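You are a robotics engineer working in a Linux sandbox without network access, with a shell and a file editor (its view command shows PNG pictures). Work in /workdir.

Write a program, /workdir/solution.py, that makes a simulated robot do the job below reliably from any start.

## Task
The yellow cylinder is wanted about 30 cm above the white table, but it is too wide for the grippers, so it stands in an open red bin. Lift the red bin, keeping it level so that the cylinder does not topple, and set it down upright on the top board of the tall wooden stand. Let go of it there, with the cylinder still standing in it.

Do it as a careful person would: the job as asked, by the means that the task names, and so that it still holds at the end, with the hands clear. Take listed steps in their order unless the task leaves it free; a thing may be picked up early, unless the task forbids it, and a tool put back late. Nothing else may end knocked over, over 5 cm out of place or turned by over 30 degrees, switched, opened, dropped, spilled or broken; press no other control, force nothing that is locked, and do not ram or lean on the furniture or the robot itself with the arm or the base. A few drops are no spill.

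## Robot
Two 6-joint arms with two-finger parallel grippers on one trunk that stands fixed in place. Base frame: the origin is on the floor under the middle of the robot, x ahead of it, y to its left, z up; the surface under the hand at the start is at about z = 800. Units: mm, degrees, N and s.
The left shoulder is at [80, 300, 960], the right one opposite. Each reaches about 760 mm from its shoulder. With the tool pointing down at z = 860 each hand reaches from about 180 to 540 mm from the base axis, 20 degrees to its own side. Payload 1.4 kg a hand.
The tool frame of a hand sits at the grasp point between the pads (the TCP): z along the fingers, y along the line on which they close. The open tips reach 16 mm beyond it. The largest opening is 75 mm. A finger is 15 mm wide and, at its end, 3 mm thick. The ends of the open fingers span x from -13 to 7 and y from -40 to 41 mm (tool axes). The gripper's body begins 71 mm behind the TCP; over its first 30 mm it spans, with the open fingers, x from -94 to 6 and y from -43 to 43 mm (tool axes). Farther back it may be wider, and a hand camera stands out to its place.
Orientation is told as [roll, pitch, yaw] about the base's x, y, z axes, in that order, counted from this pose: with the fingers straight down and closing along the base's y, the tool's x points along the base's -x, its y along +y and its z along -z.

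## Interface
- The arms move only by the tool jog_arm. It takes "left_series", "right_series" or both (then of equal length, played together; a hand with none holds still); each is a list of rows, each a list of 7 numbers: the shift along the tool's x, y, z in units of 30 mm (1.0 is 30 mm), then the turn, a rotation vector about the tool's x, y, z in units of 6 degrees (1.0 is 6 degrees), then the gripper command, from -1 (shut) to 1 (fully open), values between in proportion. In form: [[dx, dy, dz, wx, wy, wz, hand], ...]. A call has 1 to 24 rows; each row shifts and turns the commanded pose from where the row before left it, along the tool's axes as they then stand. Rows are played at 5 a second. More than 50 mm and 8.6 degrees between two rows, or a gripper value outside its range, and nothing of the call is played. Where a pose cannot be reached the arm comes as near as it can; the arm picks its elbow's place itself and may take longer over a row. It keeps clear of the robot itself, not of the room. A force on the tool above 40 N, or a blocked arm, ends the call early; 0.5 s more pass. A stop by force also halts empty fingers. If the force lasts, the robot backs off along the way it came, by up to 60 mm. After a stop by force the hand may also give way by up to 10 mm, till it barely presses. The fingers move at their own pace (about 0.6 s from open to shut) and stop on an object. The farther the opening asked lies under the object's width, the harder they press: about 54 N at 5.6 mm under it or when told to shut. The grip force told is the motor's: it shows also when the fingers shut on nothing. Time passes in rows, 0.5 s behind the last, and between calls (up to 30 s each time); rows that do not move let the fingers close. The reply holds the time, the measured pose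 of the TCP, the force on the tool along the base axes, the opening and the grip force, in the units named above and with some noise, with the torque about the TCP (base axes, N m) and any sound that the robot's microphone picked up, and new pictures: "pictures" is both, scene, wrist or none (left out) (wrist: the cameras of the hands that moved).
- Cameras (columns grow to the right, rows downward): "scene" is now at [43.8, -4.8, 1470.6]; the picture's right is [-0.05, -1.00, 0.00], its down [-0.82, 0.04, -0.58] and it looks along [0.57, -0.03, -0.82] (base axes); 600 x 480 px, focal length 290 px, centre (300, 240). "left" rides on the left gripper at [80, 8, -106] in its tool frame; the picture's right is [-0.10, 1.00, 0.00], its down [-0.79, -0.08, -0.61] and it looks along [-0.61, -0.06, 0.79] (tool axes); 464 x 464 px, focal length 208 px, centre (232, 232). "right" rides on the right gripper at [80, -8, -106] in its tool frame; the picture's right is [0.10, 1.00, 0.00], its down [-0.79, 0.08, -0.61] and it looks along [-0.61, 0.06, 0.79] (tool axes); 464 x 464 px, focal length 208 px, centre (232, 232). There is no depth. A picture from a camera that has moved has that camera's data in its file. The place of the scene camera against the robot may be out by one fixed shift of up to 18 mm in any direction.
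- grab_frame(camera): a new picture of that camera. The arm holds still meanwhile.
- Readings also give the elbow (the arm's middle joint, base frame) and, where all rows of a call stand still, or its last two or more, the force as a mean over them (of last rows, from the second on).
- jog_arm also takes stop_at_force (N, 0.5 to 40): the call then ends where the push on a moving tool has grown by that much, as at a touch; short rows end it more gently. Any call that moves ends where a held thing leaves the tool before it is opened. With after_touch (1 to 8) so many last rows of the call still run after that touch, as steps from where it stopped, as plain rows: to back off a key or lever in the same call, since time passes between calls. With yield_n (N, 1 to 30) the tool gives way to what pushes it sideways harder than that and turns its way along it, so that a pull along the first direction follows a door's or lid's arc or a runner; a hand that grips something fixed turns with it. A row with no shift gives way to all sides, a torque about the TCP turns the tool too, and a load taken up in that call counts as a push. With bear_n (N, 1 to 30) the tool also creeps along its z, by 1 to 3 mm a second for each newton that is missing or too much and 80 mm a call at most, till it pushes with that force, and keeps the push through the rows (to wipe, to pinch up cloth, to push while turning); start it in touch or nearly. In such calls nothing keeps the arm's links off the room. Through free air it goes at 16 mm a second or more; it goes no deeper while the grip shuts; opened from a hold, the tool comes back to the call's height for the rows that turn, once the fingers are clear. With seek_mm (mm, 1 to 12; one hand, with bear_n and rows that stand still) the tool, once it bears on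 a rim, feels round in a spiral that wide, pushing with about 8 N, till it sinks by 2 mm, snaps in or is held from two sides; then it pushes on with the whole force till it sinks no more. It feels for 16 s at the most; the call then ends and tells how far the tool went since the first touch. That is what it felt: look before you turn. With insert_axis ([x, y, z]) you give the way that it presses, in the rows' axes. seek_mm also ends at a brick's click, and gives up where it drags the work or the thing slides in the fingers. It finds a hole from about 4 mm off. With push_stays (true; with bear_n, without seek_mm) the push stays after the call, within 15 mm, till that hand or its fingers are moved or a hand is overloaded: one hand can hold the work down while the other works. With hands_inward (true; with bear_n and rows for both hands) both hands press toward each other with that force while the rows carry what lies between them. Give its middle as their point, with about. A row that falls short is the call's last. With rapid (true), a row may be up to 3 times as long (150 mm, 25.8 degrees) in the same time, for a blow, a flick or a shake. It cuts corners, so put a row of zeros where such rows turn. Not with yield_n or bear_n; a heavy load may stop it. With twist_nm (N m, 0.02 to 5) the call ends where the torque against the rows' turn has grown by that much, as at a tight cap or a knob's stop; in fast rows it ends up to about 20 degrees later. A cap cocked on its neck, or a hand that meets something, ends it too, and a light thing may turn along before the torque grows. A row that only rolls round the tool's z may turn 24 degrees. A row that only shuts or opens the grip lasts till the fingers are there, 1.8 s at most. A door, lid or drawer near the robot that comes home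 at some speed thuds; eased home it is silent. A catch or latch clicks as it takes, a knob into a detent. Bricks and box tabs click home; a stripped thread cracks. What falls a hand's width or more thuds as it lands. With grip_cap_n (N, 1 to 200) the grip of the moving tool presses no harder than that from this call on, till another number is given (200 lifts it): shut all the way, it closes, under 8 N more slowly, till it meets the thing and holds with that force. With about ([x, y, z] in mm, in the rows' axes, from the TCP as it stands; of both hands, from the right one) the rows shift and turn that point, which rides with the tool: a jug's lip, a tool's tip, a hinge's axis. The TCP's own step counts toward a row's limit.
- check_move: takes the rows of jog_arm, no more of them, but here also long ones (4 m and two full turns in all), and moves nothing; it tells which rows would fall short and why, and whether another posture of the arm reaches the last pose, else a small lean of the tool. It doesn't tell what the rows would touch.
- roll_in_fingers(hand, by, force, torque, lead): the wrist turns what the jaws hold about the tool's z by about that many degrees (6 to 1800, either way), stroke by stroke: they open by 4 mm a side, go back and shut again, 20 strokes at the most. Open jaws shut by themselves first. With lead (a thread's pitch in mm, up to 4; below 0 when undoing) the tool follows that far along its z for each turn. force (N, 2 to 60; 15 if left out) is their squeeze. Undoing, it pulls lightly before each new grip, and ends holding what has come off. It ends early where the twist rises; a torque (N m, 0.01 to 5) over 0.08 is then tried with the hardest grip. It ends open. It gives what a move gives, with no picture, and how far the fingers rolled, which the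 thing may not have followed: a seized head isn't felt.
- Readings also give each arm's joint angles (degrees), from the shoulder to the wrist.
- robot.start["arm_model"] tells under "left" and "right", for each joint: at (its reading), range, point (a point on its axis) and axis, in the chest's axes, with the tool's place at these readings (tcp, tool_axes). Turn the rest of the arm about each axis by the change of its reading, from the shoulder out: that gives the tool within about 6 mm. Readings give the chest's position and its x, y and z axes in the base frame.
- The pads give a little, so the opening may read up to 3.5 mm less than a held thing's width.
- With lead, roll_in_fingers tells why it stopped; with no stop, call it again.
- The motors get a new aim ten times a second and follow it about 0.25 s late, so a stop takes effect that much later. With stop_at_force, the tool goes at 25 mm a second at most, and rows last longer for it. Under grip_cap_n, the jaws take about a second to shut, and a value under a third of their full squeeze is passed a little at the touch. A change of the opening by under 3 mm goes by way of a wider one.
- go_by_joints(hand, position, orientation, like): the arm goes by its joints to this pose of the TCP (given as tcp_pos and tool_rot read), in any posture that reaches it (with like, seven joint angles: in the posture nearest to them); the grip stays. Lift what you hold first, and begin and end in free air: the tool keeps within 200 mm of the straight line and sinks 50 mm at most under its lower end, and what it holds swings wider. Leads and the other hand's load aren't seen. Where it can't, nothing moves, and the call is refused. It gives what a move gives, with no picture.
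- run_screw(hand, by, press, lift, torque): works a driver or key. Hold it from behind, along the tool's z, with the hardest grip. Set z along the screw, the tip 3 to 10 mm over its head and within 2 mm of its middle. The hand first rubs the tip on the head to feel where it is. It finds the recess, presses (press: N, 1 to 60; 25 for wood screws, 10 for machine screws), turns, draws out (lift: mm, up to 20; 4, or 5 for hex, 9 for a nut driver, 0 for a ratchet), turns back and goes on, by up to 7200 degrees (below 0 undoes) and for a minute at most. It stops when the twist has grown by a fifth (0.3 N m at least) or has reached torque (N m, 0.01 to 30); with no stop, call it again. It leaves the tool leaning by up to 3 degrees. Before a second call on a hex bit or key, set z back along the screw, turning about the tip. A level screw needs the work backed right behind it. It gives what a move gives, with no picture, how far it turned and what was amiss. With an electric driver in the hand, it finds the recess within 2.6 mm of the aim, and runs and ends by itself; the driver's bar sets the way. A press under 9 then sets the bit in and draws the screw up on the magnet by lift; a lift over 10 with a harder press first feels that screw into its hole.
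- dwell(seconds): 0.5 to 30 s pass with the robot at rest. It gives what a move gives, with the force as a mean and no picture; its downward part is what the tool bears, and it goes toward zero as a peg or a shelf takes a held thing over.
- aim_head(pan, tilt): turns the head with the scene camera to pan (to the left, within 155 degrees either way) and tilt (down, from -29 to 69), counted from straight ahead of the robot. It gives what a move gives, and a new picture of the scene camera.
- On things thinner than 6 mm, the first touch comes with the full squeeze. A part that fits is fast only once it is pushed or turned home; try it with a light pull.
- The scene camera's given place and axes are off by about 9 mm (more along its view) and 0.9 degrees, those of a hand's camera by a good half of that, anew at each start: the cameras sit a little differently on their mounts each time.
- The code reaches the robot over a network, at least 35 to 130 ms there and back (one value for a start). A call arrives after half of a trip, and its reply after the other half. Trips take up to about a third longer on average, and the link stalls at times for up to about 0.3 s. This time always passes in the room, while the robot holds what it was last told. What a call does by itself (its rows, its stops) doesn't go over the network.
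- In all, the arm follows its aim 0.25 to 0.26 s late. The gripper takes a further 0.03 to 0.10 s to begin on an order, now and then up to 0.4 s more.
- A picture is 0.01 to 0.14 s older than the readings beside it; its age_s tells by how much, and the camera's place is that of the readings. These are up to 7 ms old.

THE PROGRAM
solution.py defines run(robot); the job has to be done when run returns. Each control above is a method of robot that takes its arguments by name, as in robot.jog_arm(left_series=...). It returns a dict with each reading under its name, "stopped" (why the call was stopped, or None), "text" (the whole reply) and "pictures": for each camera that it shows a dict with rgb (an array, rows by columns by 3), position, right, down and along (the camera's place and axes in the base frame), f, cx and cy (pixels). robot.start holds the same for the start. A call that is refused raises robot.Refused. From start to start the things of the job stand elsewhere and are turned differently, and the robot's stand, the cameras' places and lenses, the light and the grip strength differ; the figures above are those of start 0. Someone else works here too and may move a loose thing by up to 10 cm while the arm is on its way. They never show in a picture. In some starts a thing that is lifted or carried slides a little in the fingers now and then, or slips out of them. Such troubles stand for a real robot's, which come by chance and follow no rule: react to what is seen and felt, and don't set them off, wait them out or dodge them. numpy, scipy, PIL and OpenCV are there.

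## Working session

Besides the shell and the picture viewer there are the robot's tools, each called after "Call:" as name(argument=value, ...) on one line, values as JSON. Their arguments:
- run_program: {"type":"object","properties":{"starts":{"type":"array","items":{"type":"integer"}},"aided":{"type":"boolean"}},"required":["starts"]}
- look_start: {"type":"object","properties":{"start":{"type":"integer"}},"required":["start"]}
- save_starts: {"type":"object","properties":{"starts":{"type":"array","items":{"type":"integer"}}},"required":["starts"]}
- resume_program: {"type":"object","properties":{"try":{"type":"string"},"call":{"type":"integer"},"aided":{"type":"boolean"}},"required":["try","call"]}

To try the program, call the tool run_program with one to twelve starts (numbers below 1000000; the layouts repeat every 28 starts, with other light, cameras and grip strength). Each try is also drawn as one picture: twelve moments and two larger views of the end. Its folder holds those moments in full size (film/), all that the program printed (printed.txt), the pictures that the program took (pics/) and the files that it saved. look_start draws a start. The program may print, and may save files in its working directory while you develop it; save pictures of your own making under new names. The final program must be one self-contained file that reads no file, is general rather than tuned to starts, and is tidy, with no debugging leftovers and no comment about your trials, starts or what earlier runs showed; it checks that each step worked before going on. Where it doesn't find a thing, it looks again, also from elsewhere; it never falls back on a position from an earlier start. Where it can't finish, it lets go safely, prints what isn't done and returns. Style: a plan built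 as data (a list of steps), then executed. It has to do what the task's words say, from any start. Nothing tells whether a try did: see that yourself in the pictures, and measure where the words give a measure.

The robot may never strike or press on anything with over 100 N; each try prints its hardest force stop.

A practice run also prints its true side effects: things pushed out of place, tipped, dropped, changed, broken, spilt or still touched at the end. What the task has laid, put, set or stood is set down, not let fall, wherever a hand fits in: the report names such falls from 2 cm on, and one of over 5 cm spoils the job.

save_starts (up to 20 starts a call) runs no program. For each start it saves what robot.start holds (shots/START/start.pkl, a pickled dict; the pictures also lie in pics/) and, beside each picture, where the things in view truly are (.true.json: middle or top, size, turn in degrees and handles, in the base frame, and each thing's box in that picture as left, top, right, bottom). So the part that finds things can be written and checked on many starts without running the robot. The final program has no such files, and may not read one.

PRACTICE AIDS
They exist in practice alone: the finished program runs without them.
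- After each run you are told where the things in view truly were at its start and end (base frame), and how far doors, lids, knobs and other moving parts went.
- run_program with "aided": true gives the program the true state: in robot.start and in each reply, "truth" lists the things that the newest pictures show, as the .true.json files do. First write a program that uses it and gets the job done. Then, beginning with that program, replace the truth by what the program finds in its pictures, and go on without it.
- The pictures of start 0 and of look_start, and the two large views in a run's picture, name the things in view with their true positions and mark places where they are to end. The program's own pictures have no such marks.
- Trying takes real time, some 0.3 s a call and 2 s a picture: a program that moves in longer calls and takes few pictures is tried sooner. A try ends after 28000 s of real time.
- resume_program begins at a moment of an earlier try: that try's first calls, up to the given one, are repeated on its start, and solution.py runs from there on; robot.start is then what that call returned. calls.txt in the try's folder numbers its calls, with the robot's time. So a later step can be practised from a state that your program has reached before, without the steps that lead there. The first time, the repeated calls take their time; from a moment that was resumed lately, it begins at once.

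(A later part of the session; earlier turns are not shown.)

```bash
cd /workdir; cat dev/wrap.py; diff <(sed -n 1,2000p runs/025_start25/solution.py) solution.py
```

```text
# ===== development logging =====
import pickle as _pk, time as _tm
np.set_printoptions(precision=1,suppress=True,linewidth=220)
def _show(T): return None if T is None else np.r_[T[:3,3],Rotation.from_matrix(T[:3,:3]).as_euler('yxz',degrees=True)[[1,0,2]]]
_LOG=[];_TXT=[]
import builtins as _b
def print(*a):
    t=' '.join(str(x) for x in a);_TXT.append(t)
    if not t.startswith((' ','==')): _b.print(t)
class _Spy:
    def __init__(s,r): s._r=r; s.start=r.start; s.Refused=r.Refused; s.truth=None; s.n=0
    def __getattr__(s,n):
        def f(**k):
            r=getattr(s._r,n)(**k); s.n+=1
            for x in r.get('truth',[]) if n=='grab_frame' else []:
                if x['name']=='parts bin': s.truth=[(y['name'][:5],y['centre'],y['yaw']+90,y['tilt'],y['foot_top_z']) for y in r['truth'] if y['name'] in('parts bin','yellow cylinder')]
            if n=='jog_arm':
                extra={a:b for a,b in r.items() if not a.startswith(('left_','right_','chest','head','pictures','text','time_s','truth','right joints','left joints')) and b}
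                if extra: print('   EXTRA call',s.n,r['time_s'],extra)
                if r['stopped']: print('   TEXT',r['text'].replace('\n',' | '))
            return r
        return f
def _wrap(cls,name,after):
    old=getattr(cls,name)
    def new(s,*a,**k):
        out=old(s,*a,**k); after(s,out,*a,**k); return out
    setattr(cls,name,new)
def _mv(s,o,*a,**k):
    r=s.rig.reading
    print('   mv #%d t'%s.rig.robot.n,r['time_s'],s.side,'aim',_show(s.aim@FINGERS_DOWN),'err',change(s.aim,s.tool),'F',r[s.side+'_contact_force'],'gap',s.opening,r[s.side+'_grip_force'],'q',s.chain.solve(s.aim).round())
_wrap(Arm,'move',_mv);_wrap(Arm,'set_fingers',_mv)
_wrap(View,'best_fit',lambda s,o,shape,*a:print('     fit','scene' if s.screens else 'wrist',shape.colour,_show(o[0]),'%.2f'%o[1]))
_wrap(Job,'see_hold',lambda s,o,*a:print('   hold',o,_show(s.hold@FINGERS_DOWN)))
def _wl(s,o,*a,**k):
    print('   LOAD bin',_show(s.bin),'misread',s.misreading,'TRUE',s.rig.robot.truth)
    _LOG.append(dict(step=_STEP[0],side=s.arm.side,base=s.arm.chain.base,aim=s.arm.aim,tool=s.arm.tool,hold=s.hold,bin=s.bin,stand=s.stand,load=s.load,truth=s.rig.robot.truth,t=s.rig.reading['time_s'],grip=s.rig.reading[s.arm.side+'_grip_force']))
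_wrap(Job,'watch_load',_wl)
_STEP=[None]
def _named(st):
    def f(job,*a):
        _STEP[0]=st.name
        print('==',st.name,'t',job.rig.reading['time_s'],'cpu %.1f'%_tm.process_time()); out=st.action(job,*a)
        if st.action is Job.choose_grip: print('GRIP',job.grip.side,_show(job.grip.hold@FINGERS_DOWN)[[1,4]],job.grip.turn,'%.1f'%job.grip.cost)
        return out
    return st._replace(action=f)
_execute=execute
def execute(job,plan): return _execute(job,[_named(s) for s in plan])
_run=run
def run(robot):
    try: _run(_Spy(robot))
    finally:
        if _LOG: print('tilts',[int(round(tilt_of(l['bin']))) for l in _LOG],'pitch',[int(round(-_show(l['hold']@FINGERS_DOWN)[4])) for l in _LOG],'gz',[int(round(l['hold'][2,3])) for l in _LOG],'grip',_LOG[0]['grip'])
        _pk.dump(_LOG,open('log.pkl','wb')); open('log.txt','w').write('\n'.join(_TXT)+'\n')
23c23
< ATTEMPTS = 6
---
> ATTEMPTS = 10
352a353
> LOADED_LAG = 1.8 * JOINT_LAG
415a417,421
>     def levers(self, tool, weight_at):
>         """Each joint's lever for lifting a weight at this point."""
>         _, points, axes = self.forward(self.solve(tool))
>         return np.cross(axes, weight_at - points)[:, 2]
> 
422,426d427
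<     def bearing(self, tool, weight_at, load):
<         """The aim from which the tool sags to this pose under a share of the bin's weight."""
<         _, points, axes = self.forward(self.solve(tool))
<         return self.turned(tool, load * JOINT_SAG * np.cross(axes, weight_at - points)[:, 2])
< 
483,486c484
<     """One arm. rig.reading is always the robot's latest reply.
< 
<     The commanded pose runs ahead of the aim by a lead that makes up for the joints' friction.
<     """
---
>     """One arm with its commanded pose. rig.reading is always the robot's latest reply."""
492c490
<         self.command, self.lead = self.tool, np.zeros(6)
---
>         self.aim = self.tool
502,505d499
<     def aim(self):
<         return nudged(self.command, -self.lead)
< 
<     @property
543c537
<                 self.command, self.lead = self.tool, np.zeros(6)
---
>                 self.aim = self.tool
547c541
<                 self.command = self.command @ pose(30 * row[:3], 6 * row[3:6])
---
>                 self.aim = self.aim @ pose(30 * row[:3], 6 * row[3:6])
551,552c545,549
<     def move(self, poses, pace, lag=JOINT_LAG):
<         """Take the aim through the poses."""
---
>     def still_rows(self, fingers):
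>         return [[0.0] * 6 + [float(value)] for value in fingers]
> 
>     def move(self, poses, pace, lag=JOINT_LAG, rest=None):
>         """Lead the command through the poses, each joint ahead by its lag; settle at rest or the last pose."""
554,556c551,553
<         commands = [self.chain.turned(tool, lag * np.tanh(8 * motion)) for tool, motion in zip(poses, motions)]
<         self.lead = change(poses[-1], commands[-1])
<         self.play(self.rows([self.command, *commands], pace))
---
>         led = [self.chain.turned(tool, lag * np.tanh(8 * motion)) for tool, motion in zip(poses, motions)]
>         settle = self.rows([led[-1], poses[-1] if rest is None else rest], 40) + self.still_rows([self.fingers] * 2)
>         self.play(self.rows([self.aim, *led], pace) + settle)
561c558
<         self.play([[0.0] * 6 + [float(value)] for value in ramp])
---
>         self.play(self.still_rows(ramp))
573c570
<         self.command = nudged(self.tool, self.lead)
---
>         self.aim = self.tool
693a691,693
>         if bin_pose is not None:
>             self.bin = bin_pose
>             view.screen(place(self.bin, BIN_SPHERES[:, :3]), BIN_SPHERES[:, 3])
695d694
<         self.bin = self.bin if bin_pose is None else bin_pose
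742,744c741,749
<         """Lead the held bin through the poses; loads are the shares of its weight that the arm bears."""
<         def aim_for(bin_pose, load):
<             return self.arm.chain.bearing(bin_pose @ self.hold, bin_pose[:3, 3], load)
---
>         """Lead the held bin through the poses; loads are the shares of its weight that the arm bears.
> 
>         The command makes up for the joints' sag. At rest it lies lower, for friction bears a part.
>         """
>         def command(bin_pose, load, at_rest=False):
>             tool = bin_pose @ self.hold
>             levers = self.arm.chain.levers(tool, bin_pose[:3, 3])
>             relief = at_rest * LOADED_LAG * np.tanh(levers / 40)
>             return self.arm.chain.turned(tool, load * (JOINT_SAG * levers - relief))
746c751,752
<         offset = change(aim_for(self.bin, self.load), self.arm.aim)
---
>         offset = change(command(self.bin, self.load, at_rest=True), self.arm.aim)
>         commands = [nudged(command(*pair), offset) for pair in zip(bin_poses, loads)]
748c754
<         self.arm.move([nudged(aim_for(*pair), offset) for pair in zip(bin_poses, loads)], pace, 1.5 * JOINT_LAG)
---
>         self.arm.move(commands, pace, LOADED_LAG, nudged(command(bin_poses[-1], loads[-1], at_rest=True), offset))
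```

```bash
cd /workdir; cat dev/lg.sh; bash dev/lg.sh 025_start25 | cut -c1-260 | head -150
```

```text
grep -vE "fit " /workdir/runs/$1/log.txt | sed -E "s/TRUE \[\('parts', ([^)]*)\).*/TRUE \1/; s/TEXT.*(right_tcp_pos.*right_grip_force: [0-9.]*).*/TEXT \1/" | awk '/== grip the wall/{p=1} /== let go/{p=0} p' | tr -s ' ' | cut -c1-200
== grip the wall t 24.1 cpu 6.4
 mv #14 t 27.2 right aim [476.4 -66.4 908.6 1.7 -73. -1. ] err [ 0.1 -0.1 -0. 0.6 -0.3 -0.4] F [-1.0, -0.6, 0.1] gap 2.9 54.5 q [ 41. 20. 129. -37. -39. 16.]
 hold True [-70.5 -72.9 93.1 0.6 -71. -2.5]
 LOAD bin [547.3 -4.7 795.1 -0.2 0.6 1.3] misread [ -2.1 -15. -25.6 -1.9 3. 0.3] TRUE [549.0, 1.0, 863.0], 1.0, 0, [800.0, 925.0]
== lift the bin and level it t 27.2 cpu 7.1
 mv #17 t 31.8 right aim [495.4 -51.9 987.7 10.4 -82.2 -1.2] err [-14. -12.1 -50.4 -8.4 8.1 0.7] F [0.3, 0.6, -7.5] gap 2.9 54.1 q [ 41. 15. 125. -40. -40. 17.]
 hold True [-71.3 -73.5 93.7 1.3 -70.9 -3.4]
 LOAD bin [555.3 -3.7 812.4 -1.8 0.3 1.7] misread [ -0.2 -16.2 -35.9 -2.2 3.6 -0.4] TRUE [553.0, 3.0, 885.0], 2.0, 2, [820.0, 951.0]
== carry the bin over the board t 31.8 cpu 7.7
 EXTRA call 20 37.1 {'stopped': 'stopped in row 7 (right hand): the held thing left the tool; the commanded pose is now the measured one', 'stopped in row 7 (right hand)': 'the held thing left the too
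 TEXT right_tcp_pos: [495.7, -61.5, 1041.1] | right_tool_rot: [60.0, -76.1, -59.4] | right_contact_force: [0.2, -0.1, 1.8] | right_torque: [0.0, 0.03, 0.02] | right_finger_gap: 0.0 | right_grip_force:
Could not carry the bin over the board: the right arm stopped in row 7 (right hand): the held thing left the tool; the commanded pose is now the measured one.
== grip the wall t 67.6 cpu 15.9
 mv #38 t 70.5 right aim [469.5 -59.3 904.9 1.5 -72.9 0.8] err [ 2.1 -0.7 2.2 0.6 -0.4 -0.3] F [-0.1, -0.6, 2.5] gap 3.4 54.0 q [ 42. 20. 130. -38. -38. 16.]
 hold True [-69.8 -73.2 91.1 0.6 -70.6 -2.7]
 LOAD bin [543.1 4. 789.7 -0.3 -0.1 3. ] misread [ 1.6 -15.3 -31.6 -1.9 2.6 -0.2] TRUE [541.0, 9.0, 863.0], 3.0, 0, [800.0, 925.0]
== lift the bin and level it t 70.5 cpu 16.5
 mv #41 t 75.0 right aim [490. -44.3 984.7 10.1 -81.4 0.6] err [-12.6 -12.9 -47.3 -8.3 7.8 0.8] F [0.3, -0.7, -8.5] gap 3.4 53.9 q [ 42. 15. 125. -39. -39. 17.]
 hold True [-71.1 -73.8 91.9 1.3 -70.8 -3.3]
 LOAD bin [545.3 5.9 816.7 -1.5 0.9 3.3] misread [ -2.5 -16. -32.8 -2.1 3.5 -0.5] TRUE [545.0, 12.0, 887.0], 3.0, 2, [821.0, 952.0]
== carry the bin over the board t 75.0 cpu 17.1
 EXTRA call 44 80.9 {'stopped': 'stopped in row 9 (right hand): the held thing left the tool; the commanded pose is now the measured one', 'stopped in row 9 (right hand)': 'the held thing left the too
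 TEXT right_tcp_pos: [493.5, -64.7, 1058.9] | right_tool_rot: [57.5, -77.0, -55.9] | right_contact_force: [0.3, 0.5, 1.5] | right_torque: [-0.05, 0.05, 0.03] | right_finger_gap: 0.0 | right_grip_force
Could not carry the bin over the board: the right arm stopped in row 9 (right hand): the held thing left the tool; the commanded pose is now the measured one.
== grip the wall t 110.2 cpu 25.4
 mv #60 t 113.0 right aim [472.7 -56.9 911.4 2.4 -73.3 6.3] err [ 2.5 -2.1 2. -0.2 -0.6 -0.3] F [-3.0, -1.4, 1.1] gap 3.2 53.5 q [ 40. 19. 131. -41. -31. 13.]
 hold True [-68.2 -73.1 97.5 0.7 -71.2 -2.4]
 LOAD bin [536.8 11.9 788.6 0. 0.5 8.5] misread [ 0.6 -14.2 -32.3 -1.8 3. 0.2] TRUE [535.0, 16.0, 863.0], 8.0, 0, [800.0, 925.0]
== lift the bin and level it t 113.0 cpu 26.0
 EXTRA call 63 117.8 {'stopped': 'stopped in row 15 (right hand): the held thing left the tool; the commanded pose is now the measured one', 'stopped in row 15 (right hand)': 'the held thing left the 
 TEXT right_tcp_pos: [493.6, -44.3, 992.1] | right_tool_rot: [55.5, -79.0, -48.7] | right_contact_force: [-0.7, -1.5, 1.1] | right_torque: [-0.01, 0.05, 0.01] | right_finger_gap: 0.0 | right_grip_forc
Could not lift the bin and level it: the right arm stopped in row 15 (right hand): the held thing left the tool; the commanded pose is now the measured one.
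== grip the wall t 148.0 cpu 32.2
 mv #81 t 150.9 right aim [477.1 -48.4 907.6 1.3 -73.5 6.9] err [ 4.8 -1.7 3. 0.6 -0.4 -0.4] F [0.3, 0.2, 1.7] gap 3.1 54.8 q [ 40. 21. 130. -41. -32. 12.]
 hold True [-69.1 -73.3 94. 0.6 -71.1 -2.7]
 LOAD bin [545.1 20.9 788.2 -0.3 0.1 9. ] misread [ 2.3 -14.9 -33.6 -1.9 2.8 -0.2] TRUE [542.0, 26.0, 863.0], 9.0, 0, [800.0, 925.0]
== lift the bin and level it t 150.9 cpu 32.9
 mv #84 t 155.4 right aim [497.7 -32.9 991.1 8.9 -83.3 7. ] err [-10.3 -13.7 -50.8 -8.3 7.7 0.4] F [0.3, 0.3, -8.2] gap 3.1 54.7 q [ 40. 16. 125. -42. -32. 13.]
 hold True [-70.1 -73.8 94.4 1.3 -71.2 -3.2]
 LOAD bin [549.2 22.7 813.2 -1.7 0.6 9.5] misread [ -0. -16.3 -37. -2.4 3.6 -0.4] TRUE [547.0, 29.0, 887.0], 9.0, 1, [822.0, 951.0]
== carry the bin over the board t 155.4 cpu 33.5
 mv #87 t 161.6 right aim [ 501.3 -61.6 1080.5 10.8 -84. 5.3] err [ -7.3 -9. -55. -8.5 8.7 0.9] F [-0.3, -0.1, -7.7] gap 3.1 54.1 q [ 37. 4. 117. -24. -30. 14.]
 hold True [-70.3 -73.3 94.4 1.5 -71.2 -3.3]
 LOAD bin [554.9 1.8 904.7 -0.6 1.2 7.8] misread [ -3.2 -13.3 -32.6 -2.7 4.2 -0.4] TRUE [554.0, 7.0, 973.0], 8.0, 0, [910.0, 1036.0]
 mv #90 t 165.2 right aim [ 510.6 -116.7 1190.4 11.7 -85.3 0.8] err [ -3. -4.3 -56.3 -7.6 9.6 0.5] F [-0.6, 0.4, -7.4] gap 3.1 53.5 q [ 30. -2. 99. -2. -29. 14.]
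 hold True [-70.8 -73.8 94.6 1.4 -71.4 -3.3]
 LOAD bin [ 582. -50.1 1014.1 -0.1 0.3 2.3] misread [ 1. -10.8 -34.3 -2.8 4.5 -0.6] TRUE [575.0, -45.0, 1085.0], 3.0, 1, [1019.0, 1151.0]
 mv #93 t 168.6 right aim [ 507.9 -170.9 1282.8 10.5 -86.2 0.7] err [ 1.4 -2.6 -55.8 -6. 10.1 0.5] F [-5.4, -2.0, -9.9] gap 3.1 53.8 q [ 22. -2. 78. 18. -21. 12.]
 hold True [-70.4 -73.2 94.7 1.5 -71.5 -2.9]
 LOAD bin [ 582.1 -98.4 1115.5 1. -0.3 2.3] misread [ -1.3 -5.9 -26.6 -2. 4.2 -0.3] TRUE [577.0, -96.0, 1180.0], 2.0, 2, [1112.0, 1248.0]
 mv #96 t 172.0 right aim [ 522.4 -259. 1313.2 7.3 -86.2 -1.6] err [ 4.4 -3.1 -51.5 -3.3 10.1 -0.2] F [0.6, 0.4, -3.6] gap 3.1 54.3 q [ 7. 1. 66. 26. -8. 8.]
 hold True [-70.6 -73.4 94.7 1.4 -71.6 -3.1]
 LOAD bin [ 605.6 -192. 1150. 1.2 -0.3 -0.7] misread [ 0.9 -6.5 -25.7 -0.8 4.3 -0.7] TRUE [598.0, -188.0, 1215.0], 0.0, 2, [1147.0, 1282.0]
 mv #99 t 175.6 right aim [ 535.8 -367.5 1310. 3.3 -85.4 -3.7] err [ 3.4 -5. -50.1 -0.2 10.2 -0.6] F [-5.7, 1.6, -11.0] gap 3.1 54.3 q [-11. 5. 62. 28. 7. 3.]
 hold True [-70.8 -73.5 94.6 1.4 -71.3 -3.4]
 LOAD bin [ 624.5 -310.3 1146. 0.7 0.2 -2.8] misread [ 6. -10.4 -25.4 0.2 4.2 -1.2] TRUE [613.0, -300.0, 1213.0], -2.0, 2, [1147.0, 1279.0]
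 EXTRA call 102 178.5 {'stopped': 'stopped in row 4 (right hand): the arm was blocked; the commanded pose is now the measured one', 'stops so far': 1, 'stopped in row 4 (right hand)': 'the arm was blo
 TEXT right_tcp_pos: [531.1, -368.8, 1218.6] | right_tool_rot: [1.6, -70.8, -6.3] | right_contact_force: [-1.0, -0.9, -1.9] | right_torque: [-0.27, 0.08, 0.04] | right_finger_gap: 3.1 | right_grip_for
Could not carry the bin over the board: the right arm stopped in row 4 (right hand): the arm was blocked; the commanded pose is now the measured one.
== see how the bin hangs t 178.5 cpu 39.8
 hold True [-70.3 -73.5 94.5 1.5 -69.6 -3.2]
== carry the bin back t 178.5 cpu 40.4
 EXTRA call 105 184.6 {'stops so far': 1}
 mv #105 t 184.6 right aim [ 520.2 -322.8 1260.8 2.1 -74.2 -2.4] err [ -0.5 -1.6 -26.3 -1. 4.6 -0.5] F [5.7, -0.6, 1.5] gap 3.1 54.3 q [-4. 3. 65. 37. 2. 2.]
 hold True [-70.5 -73.7 94.8 1.3 -69.7 -3.3]
 LOAD bin [ 592.9 -262.6 1112.5 -0.1 4.4 -1.2] misread [ 3.3 -11.3 -26.4 0.4 4.2 -1.4] TRUE [587.0, -253.0, 1180.0], -1.0, 4, [1109.0, 1251.0]
 EXTRA call 108 188.3 {'stops so far': 1}
 mv #108 t 188.3 right aim [ 504.9 -207. 1292.8 4.8 -79.1 3.2] err [ 0.7 -0.2 -31.3 -4.1 5.3 0.3] F [-4.2, -2.1, -10.8] gap 3.1 54.4 q [ 15. 3. 62. 36. -11. 7.]
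 hold True [-70.2 -73.6 94.6 1.4 -69.8 -3. ]
 LOAD bin [ 575.9 -134.9 1144.5 -0.7 0.5 5.5] misread [ 2.5 -8.1 -26.4 -0.5 4.2 -0.8] TRUE [568.0, -130.0, 1211.0], 6.0, 1, [1147.0, 1274.0]
 EXTRA call 111 191.5 {'stops so far': 1}
 mv #111 t 191.5 right aim [ 500.5 -159.1 1231.1 7. -79.5 3.5] err [ 2.2 0.1 -33.1 -5.6 4.9 0.4] F [5.1, 1.9, 1.4] gap 3.1 53.7 q [ 23. -3. 85. 19. -18. 11.]
 hold True [-70.1 -72.8 95. 1.4 -69.8 -3.1]
 LOAD bin [ 574.5 -86.6 1076.5 -0.4 -0. 6.3] misread [ 3.5 -8.8 -32.1 -0.9 4.3 -0.3] TRUE [565.0, -82.0, 1146.0], 6.0, 1, [1081.0, 1210.0]
 EXTRA call 114 195.6 {'stops so far': 1}
 mv #114 t 195.6 right aim [ 485.5 -97. 1107.5 9.1 -78.6 3.4] err [ 6.3 -2. -30.8 -6.8 3.9 0.8] F [2.5, 0.5, 0.0] gap 3.1 54.1 q [ 34. -3. 113. -7. -28. 15.]
 hold True [-70.3 -73.7 97.3 1.5 -73.3 -3.2]
 LOAD bin [551.5 -28.3 952.5 -0.2 3.4 6.6] misread [ -2.7 -12.7 -29.5 -1.7 4.2 -0.3] TRUE [552.0, -24.0, 1020.0], 6.0, 2, [953.0, 1088.0]
 EXTRA call 117 199.8 {'stopped': 'stopped in row 11 (right hand): the arm was blocked; the commanded pose is now the measured one', 'stops so far': 2, 'stopped in row 11 (right hand)': 'the arm was b
 TEXT right_tcp_pos: [480.0, -58.3, 933.5] | right_tool_rot: [-4.7, -72.2, 9.9] | right_contact_force: [0.3, 0.8, -1.9] | right_torque: [-0.25, 0.13, 0.0] | right_finger_gap: 3.1 | right_grip_force: 5
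Could not carry the bin back: the right arm stopped in row 11 (right hand): the arm was blocked; the commanded pose is now the measured one.
== see how the bin hangs t 199.8 cpu 45.8
 hold True [-69.5 -73.6 96.4 1.2 -72.2 -2.7]
== carry the bin back t 199.8 cpu 46.5
 EXTRA call 120 206.4 {'stops so far': 2}
 mv #120 t 206.4 right aim [476.5 -49.6 970.2 3.9 -77.3 5.3] err [ -6.3 -7. -22.4 -3.6 2.5 0.2] F [-2.7, -2.9, -4.3] gap 3.1 53.9 q [ 41. 12. 128. -35. -34. 13.]
 hold True [-69.1 -73.8 95.9 1.4 -72.1 -3.3]
 LOAD bin [530.5 8.7 817.5 -2.9 2.7 8.3] misread [ -1.1 -17. -36. -2.6 4.8 -0.5] TRUE [530.0, 17.0, 891.0], 8.0, 3, [823.0, 959.0]
 EXTRA call 123 209.2 {'stops so far': 2}
 mv #123 t 209.2 right aim [484.9 -42.1 971. 7.4 -80.2 5.2] err [ -7.3 -8. -27. -4.3 3.5 0.3] F [-2.8, -2.4, -2.7] gap 3.1 54.6 q [ 41. 15. 127. -41. -34. 14.]
 hold True [-70. -74. 96.2 1.4 -72.2 -3.1]
 LOAD bin [540.4 20.8 819.7 -0.6 1. 7.9] misread [ -2.3 -16.1 -35.9 -3. 4.8 -0.3] TRUE [539.0, 26.0, 892.0], 8.0, 1, [828.0, 957.0]
== set the bin where it stood t 209.2 cpu 50.8
 EXTRA call 126 215.4 {'stops so far': 2}
 mv #126 t 215.4 right aim [466.6 -58.7 888.3 0.4 -71.8 5.3] err [15. 14.4 25.8 4.1 -5.3 -0.2] F [1.9, 1.0, 1.7] gap 3.1 53.4 q [ 41. 22. 132. -42. -33. 13.]
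 hold True [-69.7 -73.3 96.4 1.4 -72.3 -3.1]
 LOAD bin [546.9 24.2 797.3 -0.3 0.1 7.9] misread [ -1.2 -18.8 -30.2 -3.3 4.9 -0.3] TRUE [546.0, 30.0, 868.0], 8.0, 3, [800.0, 937.0]
 EXTRA call 129 219.4 {'stops so far': 2}
 mv #129 t 219.4 right aim [481.6 -44.3 911.1 3.9 -77.5 5.3] err [ 4.2 3. 5.1 -0.4 -1.2 -0.1] F [-4.7, -4.3, 0.4] gap 3.1 54.2 q [ 41. 23. 130. -48. -34. 13.]
== grip the wall t 251.4 cpu 57.5
 EXTRA call 147 254.3 {'stops so far': 2}
 mv #147 t 254.3 right aim [488.7 -39.2 910.1 1.5 -73.6 6.6] err [ 3.1 -1.9 0.3 0.7 -0.4 -0.6] F [-0.8, -0.2, 1.2] gap 3.3 54.0 q [ 40. 23. 126. -39. -32. 12.]
 hold True [-68.8 -73.5 94.2 0.7 -71.4 -2.7]
 LOAD bin [556. 29.6 786.3 -0.5 0.6 8.6] misread [ 3.3 -15.2 -35.1 -2.3 3. -0.1] TRUE [552.0, 35.0, 862.0], 9.0, 0, [800.0, 925.0]
== lift the bin and level it t 254.3 cpu 58.2
 EXTRA call 150 258.9 {'stops so far': 2}
 mv #150 t 258.9 right aim [508.4 -24.1 993.9 9.5 -83.8 6.8] err [-11.2 -13. -57. -8.5 7.8 0.5] F [-1.9, -2.7, -8.1] gap 3.3 54.3 q [ 40. 18. 121. -42. -32. 13.]
 hold True [-69.5 -73.6 94.1 1.4 -71.3 -3.3]
 LOAD bin [558.7 31.6 810.8 -1.7 0.5 9.1] misread [ -0.5 -17. -37.2 -2.7 3.8 -0.6] TRUE [556.0, 38.0, 883.0], 9.0, 1, [819.0, 948.0]
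== carry the bin over the board t 258.9 cpu 58.8
 EXTRA call 153 265.0 {'stops so far': 2}
 mv #153 t 265.0 right aim [ 509.9 -58.8 1091.6 10.9 -84.8 6.3] err [ -8. -9.6 -60.5 -8.5 8.9 0.7] F [-2.4, -1.7, -9.1] gap 3.3 53.9 q [ 36. 5. 114. -23. -29. 14.]
 hold True [-70.2 -73.6 94.4 1.5 -71.4 -3.5]
 LOAD bin [563.4 5.5 908.7 -0.7 1. 8.6] misread [ -1.4 -13.6 -35. -3.1 4.3 -0.6] TRUE [560.0, 11.0, 979.0], 9.0, 0, [916.0, 1042.0]
 EXTRA call 156 268.6 {'stops so far': 2}
 mv #156 t 268.6 right aim [ 511.4 -112.3 1194.5 11.4 -86. 3.8] err [ -2.7 -4.9 -61.5 -7.7 9.6 0.6] F [-0.6, -0.4, -7.0] gap 3.3 53.7 q [ 30. -2. 99. -2. -25. 13.]
 hold True [-70.4 -73.6 94.3 1.5 -71.5 -3.2]
 LOAD bin [ 573.3 -42.2 1020.2 0.3 -0. 5.1] misread [ -4.4 -10.4 -27.7 -2.7 4.3 -0.8] TRUE [572.0, -38.0, 1084.0], 6.0, 2, [1018.0, 1151.0]
 EXTRA call 159 271.9 {'stops so far': 2}
 mv #159 t 271.9 right aim [ 520.2 -173. 1285.1 10.2 -86.3 1.2] err [ 1.6 -2.8 -58.8 -6.1 10.2 0.3] F [-8.0, -2.4, -13.5] gap 3.3 53.9 q [ 21. 1. 75. 19. -19. 12.]
 hold True [-70. -73.4 94.5 1.4 -71.6 -3.2]
 LOAD bin [ 595.2 -100.6 1113.2 1. -0.2 2.6] misread [ 0.6 -6.4 -27.8 -1.9 4.2 -0.5] TRUE [588.0, -98.0, 1179.0], 3.0, 2, [1112.0, 1246.0]
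 EXTRA call 162 275.2 {'stops so far': 2}
 mv #162 t 275.2 right aim [ 525.7 -259.1 1317. 7.4 -86.2 -1.6] err [ 5.5 -3.3 -56.4 -3.6 10.3 -0.1] F [4.9, 2.1, 0.5] gap 3.3 54.3 q [ 7. 2. 64. 27. -8. 8.]
 hold True [-70.2 -73.4 95. 1.4 -71.6 -3.2]
 LOAD bin [ 611.3 -193.3 1146.5 0.8 -0.3 -0.3] misread [ 3.3 -7.6 -27.3 -1. 4.2 -0.7] TRUE [602.0, -188.0, 1212.0], 0.0, 2, [1146.0, 1279.0]
 EXTRA call 165 278.6 {'stops so far': 2}
 mv #165 t 278.6 right aim [ 533. -366.5 1316.5 3.9 -85.5 -3.9] err [ 3.5 -3.9 -54.1 -0.3 10.2 -0.5] F [-7.4, 1.3, -14.1] gap 3.3 54.4 q [-11. 6. 60. 29. 7. 3.]
 hold True [-70.1 -73.1 94.5 1.4 -71.5 -3.2]
 LOAD bin [ 621.6 -309. 1148.8 1.1 0.3 -3.1] misread [ 6.4 -11.1 -25.7 0.1 4.2 -1.2] TRUE [610.0, -299.0, 1216.0], -3.0, 3, [1150.0, 1282.0]
 EXTRA call 168 281.0 {'stops so far': 2}
 mv #168 t 281.0 right aim [ 534.8 -361.9 1296.7 2.7 -85.9 -3.5] err [ 2.5 -5.8 -54.3 -0.5 10.2 -1. ] F [6.1, -1.3, 1.9] gap 3.3 54.0 q [-10. 2. 69. 23. 7. 2.]
 hold True [-70.5 -74. 94.6 1.5 -71.5 -3.3]
 LOAD bin [ 621.8 -308.4 1126.1 0.3 -0.1 -3.1] misread [ 5.2 -12.2 -27. 0.7 4.1 -1.6] TRUE [611.0, -298.0, 1193.0], -3.0, 1, [1128.0, 1258.0]
== set the bin on the board t 281.0 cpu 65.2
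 EXTRA call 171 287.2 {'stops so far': 2}
 mv #171 t 287.2 right aim [ 531.4 -361.9 1210.6 1.4 -75. -3.4] err [ 4.8 -3.8 -0.2 -1.5 -0.7 -0.3] F [-4.5, 0.2, -3.8] gap 3.3 53.9 q [-10. 0. 82. 23. 6. -0.]
 hold True [-70.3 -73.4 94.6 1.4 -71.5 -3.2]
 LOAD bin [ 619. -303.7 1095.6 -1. -0.3 -1.5] misread [ 5.1 -8. -23.4 0.8 3.9 -1. ] TRUE [608.0, -292.0, 1163.0], -1.0, 1, [1099.0, 1228.0]
 EXTRA call 174 289.7 {'stops so far': 2}
 mv #174 t 289.7 right aim [ 536.2 -365.7 1207.4 -0.1 -75.8 -3.7] err [ 0.7 -0.7 3.4 -0.4 -0.5 0.1] F [0.3, -0.5, 3.7] gap 3.3 53.6 q [-10. 0. 83. 20. 6. -2.]
== check how it stands t 289.7 cpu 65.9
```

```bash
cd /workdir; grep -h TEXT runs/025_start25/log.txt | head -2 | cut -c1-1500; cat dev/exp3.py; ls runs | tail -30
```

```text
   TEXT time_s: 37.1 | left_tcp_pos: [146.9, 448.8, 1015.6] | left_tool_rot: [0.0, -15.0, 60.0] | left_contact_force: [0.2, -0.9, -0.7] | left_torque: [-0.02, -0.02, -0.01] | left_finger_gap: 75.1 | left_grip_force: 0.1 | left_joint angles: [-59.7, -25.2, 0.0, 115.2, 75.0, 90.0, 0.2] | left_elbow: [12.5, 217.9, 1199.2] | right_tcp_pos: [495.7, -61.5, 1041.1] | right_tool_rot: [60.0, -76.1, -59.4] | right_contact_force: [0.2, -0.1, 1.8] | right_torque: [0.0, 0.03, 0.02] | right_finger_gap: 0.0 | right_grip_force: 41.1 | right_joint angles: [39.2, 7.5, 0.0, 121.2, -30.1, 127.5, 17.4] | right_elbow: [102.7, -265.8, 1223.2] | right joints allow a turn about the tool's z of: [100.0, -130.0] | chest position: [0.2, 0.1, 959.8] | chest axes: [[1.0, 0.0, 0.0], [0.0, 1.0, 0.0], [0.0, 0.0, 1.0]] | head pan, tilt: [-14.1, 41.2] | stopped in row 7 (right hand): the held thing left the tool; the commanded pose is now the measured one
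   TEXT time_s: 80.9 | left_tcp_pos: [146.8, 448.8, 1015.6] | left_tool_rot: [0.0, -15.0, 59.9] | left_contact_force: [0.7, 0.6, -1.0] | left_torque: [0.02, -0.03, -0.01] | left_finger_gap: 75.1 | left_grip_force: 0.1 | left_joint angles: [-59.7, -25.2, 0.0, 115.2, 75.0, 90.1, 0.2] | left_elbow: [12.7, 217.0, 1198.0] | right_tcp_pos: [493.5, -64.7, 1058.9] | right_tool_rot: [57.5, -77.0, -55.9] | right_contact_force: [0.3, 0.5, 1.5] | right_torque: [-0.05, 0.05, 0.03] | right_finger_gap: 0.0 | right_grip_force: 40.9 | right_joint angles: [38.8, 5.0, 0.0, 119.6, -26.0, 126.2, 16.2] | right_elbow: [94.2, -273.2, 1221.0] | right joints allow a turn about the tool's z of: [100.0, -130.0] | chest position: [0.2, 0.1, 959.8] | chest axes: [[1.0, 0.0, 0.0], [0.0, 1.0, 0.0], [0.0, 0.0, 1.0]] | head pan, tilt: [-13.9, 41.4] | stopped in row 9 (right hand): the held thing left the tool; the commanded pose is now the measured one
np.set_printoptions(precision=1,suppress=True,linewidth=220)
def mk(p,e):
    T=np.eye(4);T[:3,3]=p;T[:3,:3]=Rotation.from_euler('yxz',[e[1],e[0],e[2]],degrees=True).as_matrix();return T@FINGERS_DOWN
def probe(robot,poses,n):
    class R: pass
    rig=R();rig.robot=robot;rig.reading=robot.start
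    arm=Arm.__new__(Arm);arm.rig=rig;arm.side='right';c=arm.chain=Chain(np.array([60.,-300,960]));arm.fingers=SHUT
    def gbj(P):
        r=rig.reading=robot.go_by_joints(hand='right',position=P[:3,3].tolist(),orientation=Rotation.from_matrix((P@FINGERS_DOWN)[:3,:3]).as_euler('xyz',degrees=True).tolist())
        if r['stopped']: print('gbj',r['stopped'])
    rng=np.random.default_rng(1)
    for A in poses:
        print('pose',c.solve(A))
        for k in range(n):
            gbj(c.turned(A,np.array([0,2.5,2.5,3.5,0,0])));gbj(A)
            Q=c.turned(A,np.array([0,1.6,1.4,1.6,0,0])*(rng.random(6)<.35)*rng.uniform(.5,1,6));gbj(Q)
            rig.reading=robot.dwell(seconds=.5);T=arm.tool;e=change(Q,T)
            r=rig.reading=robot.jog_arm(right_series=[[0,0,0,0,0,0,-1]]*2)
            print('%.1f %.1f'%(length(e[:3]),length(e[3:])),c.solve(T)-c.solve(Q),'STOP' if r['stopped'] else '')
            if r['stopped']: gbj(nudged(Q,.5*e))
017_start0
017_start11
017_start12
017_start14
017_start22
017_start23
017_start26
017_start9
018_start24
018_start25
019_start25
020_start25
021_start11
021_start25
022_start11
023_start25
024_start11
025_start11
025_start25
025_start30
025_start31
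026_start25
027_start11
027_start25
027_start32
027_start33
027_start34
027_start35
027_start36
027_start37
```

```bash
cd /workdir; bash dev/lg.sh 027_start25 | grep -vE "hold True|stops so far': [0-9]+\}" | cut -c1-190 | head -90
```

```text
== grip the wall t 31.0 cpu 6.9
 mv #15 t 34.1 right aim [477. -65.4 908.8 1.5 -73. -1.3] err [-0.6 0.2 0.2 0.8 -0.1 -0.3] F [-1.3, -0.7, 0.4] gap 3.0 54.0 q [ 41. 21. 128. -37. -40. 16.]
 LOAD bin [551.3 -3.8 788.2 -0.7 0.8 0.9] misread [ 1.5 -15.4 -32.1 -2.3 3.1 0. ] TRUE [549.0, 2.0, 863.0], 1.0, 0, [800.0, 925.0]
== lift the bin and level it t 34.1 cpu 7.6
 mv #18 t 39.8 right aim [491.5 -54.4 974. 8.9 -80.5 -1.3] err [-13.2 -10.9 -43.6 -7.8 7.5 0.9] F [1.4, 2.2, -4.2] gap 2.9 53.8 q [ 41. 16. 126. -39. -40. 17.]
 LOAD bin [547.9 -5.8 805.4 -2.8 1.8 2.1] misread [ -2.7 -15.7 -32.5 -2.4 3.7 -0.3] TRUE [548.0, 2.0, 877.0], 2.0, 3, [809.0, 944.0]
 mv #21 t 44.0 right aim [486.6 -54.6 989. 12.5 -82. -2.7] err [-12.1 -9.5 -44.5 -8.1 7.3 0.8] F [0.3, -0.6, -3.7] gap 2.9 54.1 q [ 42. 14. 126. -39. -42. 20.]
 LOAD bin [550.5 -2.8 826.4 -0.3 0. 0. ] misread [ -1.8 -16.2 -32.7 -2.6 4.4 -0.2] TRUE [549.0, 3.0, 897.0], 0.0, 1, [831.0, 963.0]
== carry the bin over the board t 44.0 cpu 9.1
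 mv #24 t 51.9 right aim [ 497.6 -83.2 1092.2 12.5 -82.7 -2.4] err [-10. -5.6 -49.1 -7.8 8.1 0.9] F [1.7, 2.3, -4.7] gap 2.9 53.8 q [ 37. 2. 115. -18. -37. 18.]
 LOAD bin [562.2 -24.2 927.6 -0.3 0.3 0.2] misread [ -3.1 -13.4 -29.7 -3. 4.2 -0.1] TRUE [560.0, -19.0, 995.0], 0.0, 1, [929.0, 1060.0]
 mv #27 t 56.5 right aim [ 509.9 -124.2 1187.8 12.1 -83.9 -2.1] err [ -6.2 -4. -50.6 -6.8 8.8 0.2] F [2.3, 0.7, -3.0] gap 2.9 54.6 q [ 30. -2. 98. 1. -31. 16.]
 LOAD bin [ 584.5 -61.5 1018.7 0. 0.2 -0.6] misread [ 1.7 -11.7 -33.9 -3.1 4.5 -0.5] TRUE [577.0, -56.0, 1090.0], 0.0, 2, [1023.0, 1157.0]
 EXTRA call 30 61.6 {'stopped': 'stopped in row 15 (right hand): the arm was blocked; the commanded pose is now the measured one', 'stops so far': 1, 'stopped in row 15 (right hand)': 'the a
 TEXT right_tcp_pos: [501.1, -178.0, 1182.2] | right_tool_rot: [-1.0, -66.3, 0.6] | right_contact_force: [-0.3, 0.5, -1.2] | right_mean force: [1.68, 1.0, -1.73] | right_torque: [-0.28, 0.23
Could not carry the bin over the board: the right arm stopped in row 15 (right hand): the arm was blocked; the commanded pose is now the measured one.
== see how the bin hangs t 61.6 cpu 13.4
== carry the bin back t 61.6 cpu 14.0
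 mv #33 t 70.1 right aim [ 480.7 -123.3 1074.9 6. -75.3 -2.3] err [19.5 8.1 -1. -1.8 -0.7 0. ] F [-0.3, 0.4, -2.5] gap 2.9 54.1 q [ 33. -4. 117. -6. -32. 16.]
 LOAD bin [575.6 -48.5 961.2 0.1 -0.8 0.6] misread [ -3.7 -11.7 -28.6 -2.4 4.3 -0.1] TRUE [573.0, -44.0, 1027.0], 1.0, 2, [959.0, 1095.0]
 mv #36 t 75.1 right aim [456.8 -73.7 953.8 6.5 -73.3 -3.3] err [34.3 15.7 7.2 -2.5 -1.9 0.8] F [-0.9, 0.7, -3.1] gap 2.9 54.0 q [ 42. 10. 130. -28. -41. 22.]
 LOAD bin [566.2 5.7 843.8 -0.1 0.1 0.7] misread [ -2.8 -14.8 -32.3 -2.4 4.7 -0.3] TRUE [564.0, 10.0, 914.0], 1.0, 2, [848.0, 980.0]
 mv #39 t 78.6 right aim [438.9 -81.9 932.4 6.6 -73.1 -4. ] err [36.3 17.2 5.1 -2.4 -1.8 0.6] F [-1.2, -2.2, -3.9] gap 2.9 54.2 q [ 43. 9. 136. -33. -43. 23.]
 LOAD bin [548.5 -4.1 823. 0. 1.1 -0.2] misread [ -5.2 -16.3 -28.7 -2.6 5.1 0.1] TRUE [550.0, 1.0, 891.0], 0.0, 1, [825.0, 956.0]
== set the bin where it stood t 78.6 cpu 18.9
 mv #43 t 86.0 right aim [422.2 -93.5 866.8 -0.2 -67.9 -3. ] err [61.4 33.7 44.7 3.9 -9. -0.3] F [-0.9, 0.3, 1.0] gap 2.9 53.4 q [ 44. 17. 140. -37. -42. 22.]
 LOAD bin [559.3 1.2 801.9 -0. -0.3 0.2] misread [ -4.9 -16.7 -26.3 -2.7 5.2 0.1] TRUE [560.0, 7.0, 869.0], 0.0, 3, [800.0, 939.0]
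 mv #46 t 92.5 right aim [483.6 -59.8 908.5 4.3 -76.7 -3. ] err [41.2 20.6 10.4 -2. -1.8 0.7] F [-1.5, -0.9, -2.0] gap 2.9 54.0 q [ 42. 24. 128. -44. -42. 17.]
== grip the wall t 130.8 cpu 26.7
 mv #64 t 134.7 right aim [528.3 -30.7 906.2 1.8 -72.9 -0.9] err [ 1.8 -0.6 5.7 0.7 -0.3 -0.2] F [-2.5, -2.0, 0.7] gap 3.4 54.4 q [ 40. 31. 112. -31. -38. 16.]
 LOAD bin [602.2 30.4 791.6 -0.7 0.4 1.4] misread [ -0.4 -15.5 -29.6 -2.4 2.8 0.2] TRUE [601.0, 37.0, 863.0], 1.0, 0, [800.0, 925.0]
== lift the bin and level it t 134.7 cpu 27.4
 mv #67 t 140.3 right aim [543.7 -19.9 977.2 9.2 -80.4 -0.9] err [ -5.9 -8. -34.4 -5.4 5.1 0.3] F [1.8, 1.6, -3.9] gap 3.4 54.4 q [ 40. 27. 109. -33. -38. 17.]
 LOAD bin [598.1 35.4 799.9 -0.4 4.6 1.5] misread [ -2.3 -16.4 -32.1 -2.6 3.4 -0.2] TRUE [601.0, 41.0, 870.0], 1.0, 4, [800.0, 941.0]
 mv #70 t 144.6 right aim [534.2 -27.9 998.8 10.5 -84.9 -2.5] err [ -7.9 -9.6 -44.6 -8. 7.4 0.8] F [2.1, 2.0, -4.5] gap 3.4 54.7 q [ 41. 24. 113. -40. -42. 15.]
 LOAD bin [594.7 21. 809.2 -2.5 2.6 -0.1] misread [ -1. -16.8 -35.1 -2.8 3.8 -0.6] TRUE [594.0, 29.0, 882.0], 0.0, 2, [813.0, 950.0]
 mv #73 t 148.8 right aim [ 535.5 -26.3 1012. 13.6 -87.7 -2.3] err [ -6.1 -8.5 -47.6 -8.2 7.6 0.6] F [2.0, 1.9, -4.5] gap 3.4 53.8 q [ 41. 23. 113. -43. -42. 16.]
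 LOAD bin [599.8 27.9 831.5 0.1 0.2 -0.1] misread [ -4.2 -16.6 -29.4 -3.1 4. 0.2] TRUE [601.0, 34.0, 897.0], 0.0, 1, [832.0, 963.0]
== carry the bin over the board t 148.8 cpu 29.6
Could not carry the bin over the board: the bin has slid down to the fingertips.
== see how the bin hangs t 148.8 cpu 32.4
== carry the bin back t 148.8 cpu 33.1
 mv #78 t 159.3 right aim [ 534.8 -27.2 1029.5 13.8 -87.9 -2.6] err [ -5.1 -8.5 -50.4 -8.3 7.7 0.6] F [1.8, 2.6, -4.4] gap 3.4 54.4 q [ 41. 21. 112. -40. -43. 16.]
 LOAD bin [605.4 28. 840.1 -0.1 0.2 -0.8] misread [ -0.1 -15.2 -36. -3.2 4.3 -0.2] TRUE [602.0, 33.0, 913.0], -1.0, 1, [847.0, 979.0]
 mv #81 t 162.7 right aim [ 531.9 -28.1 1014.5 13.9 -88.2 -2.3] err [ -5.6 -9.7 -44.8 -8.3 7.5 0.1] F [1.1, 1.4, -2.5] gap 3.4 54.2 q [ 41. 23. 114. -45. -43. 15.]
 LOAD bin [601.5 24.6 833.9 -0. -0. -0.7] misread [ -1.3 -16.9 -33.6 -3.2 4.6 -0.2] TRUE [599.0, 30.0, 904.0], -1.0, 2, [837.0, 971.0]
== set the bin where it stood t 162.7 cpu 37.4
 mv #85 t 170.8 right aim [520.1 -36.1 933.9 6.6 -81.3 -2.7] err [ 4. -1.4 1.9 -1.1 -0.9 0.2] F [2.1, 3.1, -2.9] gap 3.4 54.3 q [ 41. 29. 119. -46. -42. 15.]
 LOAD bin [591.1 26.6 796.3 0.5 3.7 0.1] misread [ -1.8 -18. -30.3 -3.3 4.7 -0.2] TRUE [594.0, 32.0, 867.0], 0.0, 2, [800.0, 934.0]
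 mv #88 t 174.7 right aim [522.9 -33.6 930.1 6.3 -85. -3.3] err [-0.3 -2.7 1.3 -2.1 0.9 0.3] F [-3.5, -2.7, 2.5] gap 3.4 54.1 q [ 42. 32. 119. -54. -44. 11.]
 LOAD bin [594.9 25.4 789.9 -1.2 2. -0.4] misread [ -0.4 -16.6 -32.2 -3.4 4.8 -0.2] TRUE [595.0, 33.0, 863.0], 0.0, 0, [800.0, 926.0]
 mv #91 t 178.2 right aim [522.6 -36.3 928.4 4.1 -84.2 -3.1] err [ 0.4 0.1 3. -0.5 0.1 0.3] F [-1.4, -1.4, 2.0] gap 3.4 54.1 q [ 42. 32. 119. -53. -44. 10.]
== grip the wall t 218.5 cpu 45.9
 mv #111 t 221.3 right aim [520.1 -34.7 905.3 1.3 -73. -1.2] err [ 1. 0.4 4.6 1. -0.4 -0.3] F [-0.8, -1.4, 0.7] gap 3.1 53.7 q [ 40. 30. 114. -32. -39. 16.]
 LOAD bin [590.9 25.8 797.6 -0.7 0.6 1.3] misread [ -3.5 -16.5 -23.4 -2.3 3. 0.3] TRUE [594.0, 33.0, 863.0], 1.0, 0, [800.0, 925.0]
== lift the bin and level it t 221.3 cpu 46.6
 mv #114 t 227.3 right aim [534.8 -23.9 974.9 8.7 -80.5 -1.2] err [-11.2 -9.5 -42.5 -6.9 6.8 0.7] F [1.0, -0.1, -5.3] gap 3.0 53.8 q [ 40. 25. 112. -35. -39. 17.]
 LOAD bin [588.7 25.9 800.5 -2.2 4.6 1.7] misread [ -1.3 -17.6 -34. -2.5 3.5 -0.7] TRUE [591.0, 34.0, 872.0], 2.0, 4, [799.0, 945.0]
 mv #117 t 231.7 right aim [528.1 -24.9 994.1 12.1 -84.9 -2.4] err [-10.1 -8.3 -46.4 -8.1 7.4 0.9] F [2.1, 1.9, -4.4] gap 3.0 54.1 q [ 41. 24. 114. -41. -42. 17.]
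 LOAD bin [590.6 28.8 824.6 -0.7 1. 0.4] misread [ -2. -15.7 -32.5 -2.6 3.9 -0.2] TRUE [590.0, 35.0, 894.0], 0.0, 0, [831.0, 958.0]
== carry the bin over the board t 231.7 cpu 48.2
 mv #120 t 239.5 right aim [ 529.1 -55.2 1078.2 12.7 -86.5 -2.2] err [ -7.5 -5.4 -46.3 -7.7 7.8 0.8] F [0.6, 0.9, -3.4] gap 3.0 53.4 q [ 38. 12. 110. -28. -39. 16.]
 LOAD bin [598.5 4.3 910.6 -0.1 0.1 0.2] misread [ 0.4 -13.8 -33.2 -3. 4. -0.2] TRUE [594.0, 9.0, 981.0], 0.0, 1, [915.0, 1047.0]
 mv #123 t 244.1 right aim [ 528.8 -99.9 1167.1 12.2 -87.2 -2.2] err [ -5.3 -3.3 -51.3 -7.5 9. 0.7] F [1.2, 1.5, -3.3] gap 3.0 53.4 q [ 33. 3. 101. -11. -34. 14.]
 LOAD bin [601.3 -35.8 985.6 -0.6 2.2 0. ] misread [ 4.8 -11.6 -38.2 -3.2 4.4 -0.6] TRUE [594.0, -31.0, 1060.0], 0.0, 1, [994.0, 1126.0]
 EXTRA call 126 249.8 {'stopped': 'stopped in row 18 (right hand): the arm was blocked; the commanded pose is now the measured one', 'stops so far': 2, 'stopped in row 18 (right hand)': 'the
 TEXT right_tcp_pos: [520.1, -177.5, 1197.9] | right_tool_rot: [-1.2, -71.8, -0.8] | right_contact_force: [0.2, 0.5, -1.1] | right_mean force: [2.09, 1.57, -1.66] | right_torque: [-0.26, 0.1
Could not carry the bin over the board: the right arm stopped in row 18 (right hand): the arm was blocked; the commanded pose is now the measured one.
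== see how the bin hangs t 249.8 cpu 52.6
== carry the bin back t 249.8 cpu 53.2
 mv #129 t 257.9 right aim [ 502.1 -127.9 1121.2 6.8 -81. -4. ] err [15. 8.9 -1.6 -1.7 -0.3 0.2] F [-2.1, -3.0, -3.8] gap 3.0 53.3 q [ 32. -2. 110. -7. -34. 13.]
 LOAD bin [589.7 -54. 993.4 0.1 3.2 -1.3] misread [ 0.1 -13.4 -31.8 -3. 4.7 -1. ] TRUE [589.0, -48.0, 1062.0], -1.0, 3, [993.0, 1130.0]
 mv #132 t 262.4 right aim [ 494.4 -91.9 1048.8 7.6 -83.7 -3.3] err [26.7 12.8 3.8 -2.2 -1.3 -0.3] F [-0.4, 0.2, -4.0] gap 3.0 54.0 q [ 37. 4. 123. -30. -40. 13.]
 LOAD bin [598.9 -13.3 931. 0.2 -0.4 -0.7] misread [ -0.6 -13.5 -31.7 -3.3 4.6 -0.4] TRUE [596.0, -8.0, 999.0], -1.0, 2, [931.0, 1067.0]
 mv #135 t 267.0 right aim [492.2 -48.9 961.5 7.7 -82.7 -3. ] err [38.9 19.3 11.2 -2.9 -1.8 0.2] F [1.3, 0.8, -3.1] gap 3.0 53.6 q [ 43. 20. 126. -46. -44. 15.]
 LOAD bin [606.4 34.5 847.5 -0.3 0.5 0.2] misread [ -1. -15.3 -33.4 -3.3 4.7 -0.2] TRUE [605.0, 40.0, 917.0], 0.0, 2, [851.0, 983.0]
 mv #138 t 270.6 right aim [478.4 -55.6 936.9 8. -83. -3.4] err [43.1 21. 11. -2.9 -1.8 0. ] F [-0.2, 0.7, -2.1] gap 3.0 53.7 q [ 43. 22. 131. -53. -45. 15.]
 LOAD bin [597.8 28.8 823.9 -0.1 0.1 -0.1] misread [ -1. -16. -33.2 -3.3 4.8 -0.3] TRUE [597.0, 35.0, 894.0], 0.0, 2, [826.0, 961.0]
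== set the bin where it stood t 270.6 cpu 58.6
 mv #142 t 278.2 right aim [462.1 -67.4 866.1 0.5 -76.5 -3. ] err [61.1 34.1 55. 4. -9.7 -0.1] F [-2.3, 0.4, 0.3] gap 3.0 53.9 q [ 44. 29. 134. -54. -45. 14.]
 LOAD bin [590.6 29.1 799.3 -0.3 2.8 0.5] misread [ -4.3 -18.4 -24.9 -3.5 4.9 -0.4] TRUE [596.0, 37.0, 864.0], 0.0, 1, [800.0, 929.0]
 mv #146 t 285.4 right aim [523.2 -33.3 918.1 5. -86. -2.6] err [43.1 22.8 11.9 -3.2 -1.5 0.3] F [-1.5, -1.5, -3.0] gap 3.0 53.8 q [ 42. 35. 120. -59. -44. 9.]
== grip the wall t 327.5 cpu 65.7
 mv #168 t 330.4 right aim [567.1 0.8 901.4 1.3 -73.1 -0.4] err [-0.3 1.6 7.1 1.3 -0.7 -0.2] F [-1.3, -1.2, 0.3] gap 3.2 53.1 q [ 40. 40. 97. -26. -38. 15.]
 LOAD bin [638.5 63.3 794.9 -0.7 0.3 2. ] misread [ -1.2 -18.1 -27.8 -2.6 3.2 -0.3] TRUE [639.0, 71.0, 863.0], 2.0, 0, [800.0, 925.0]
== lift the bin and level it t 330.4 cpu 66.4
 mv #171 t 336.1 right aim [582.4 11.8 976.5 8.9 -80.8 -0.3] err [-13.5 -9.8 -53.8 -7.8 7.7 1. ] F [3.5, 3.1, -4.4] gap 3.1 54.1 q [ 40. 36. 94. -29. -38. 16.]
 LOAD bin [640.3 62.5 793.2 -3. 1.7 2.8] misread [ 1.1 -17.5 -39.8 -2.9 3.6 -1. ] TRUE [637.0, 71.0, 868.0], 3.0, 3, [800.0, 937.0]
 mv #174 t 340.5 right aim [ 575.2 9.6 1003.5 12.9 -81.9 -2.8] err [-10.1 -8.1 -44.4 -7.2 6.7 0.7] F [3.6, 2.9, -3.5] gap 3.1 54.2 q [ 40. 33. 94. -26. -41. 20.]
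 LOAD bin [623. 70.4 803.5 1.1 12.9 0. ] misread [ 7.3 -14.1 -46. -3.2 3.8 -0.2] TRUE [625.0, 71.0, 887.0], 0.0, 12, [799.0, 975.0]
```

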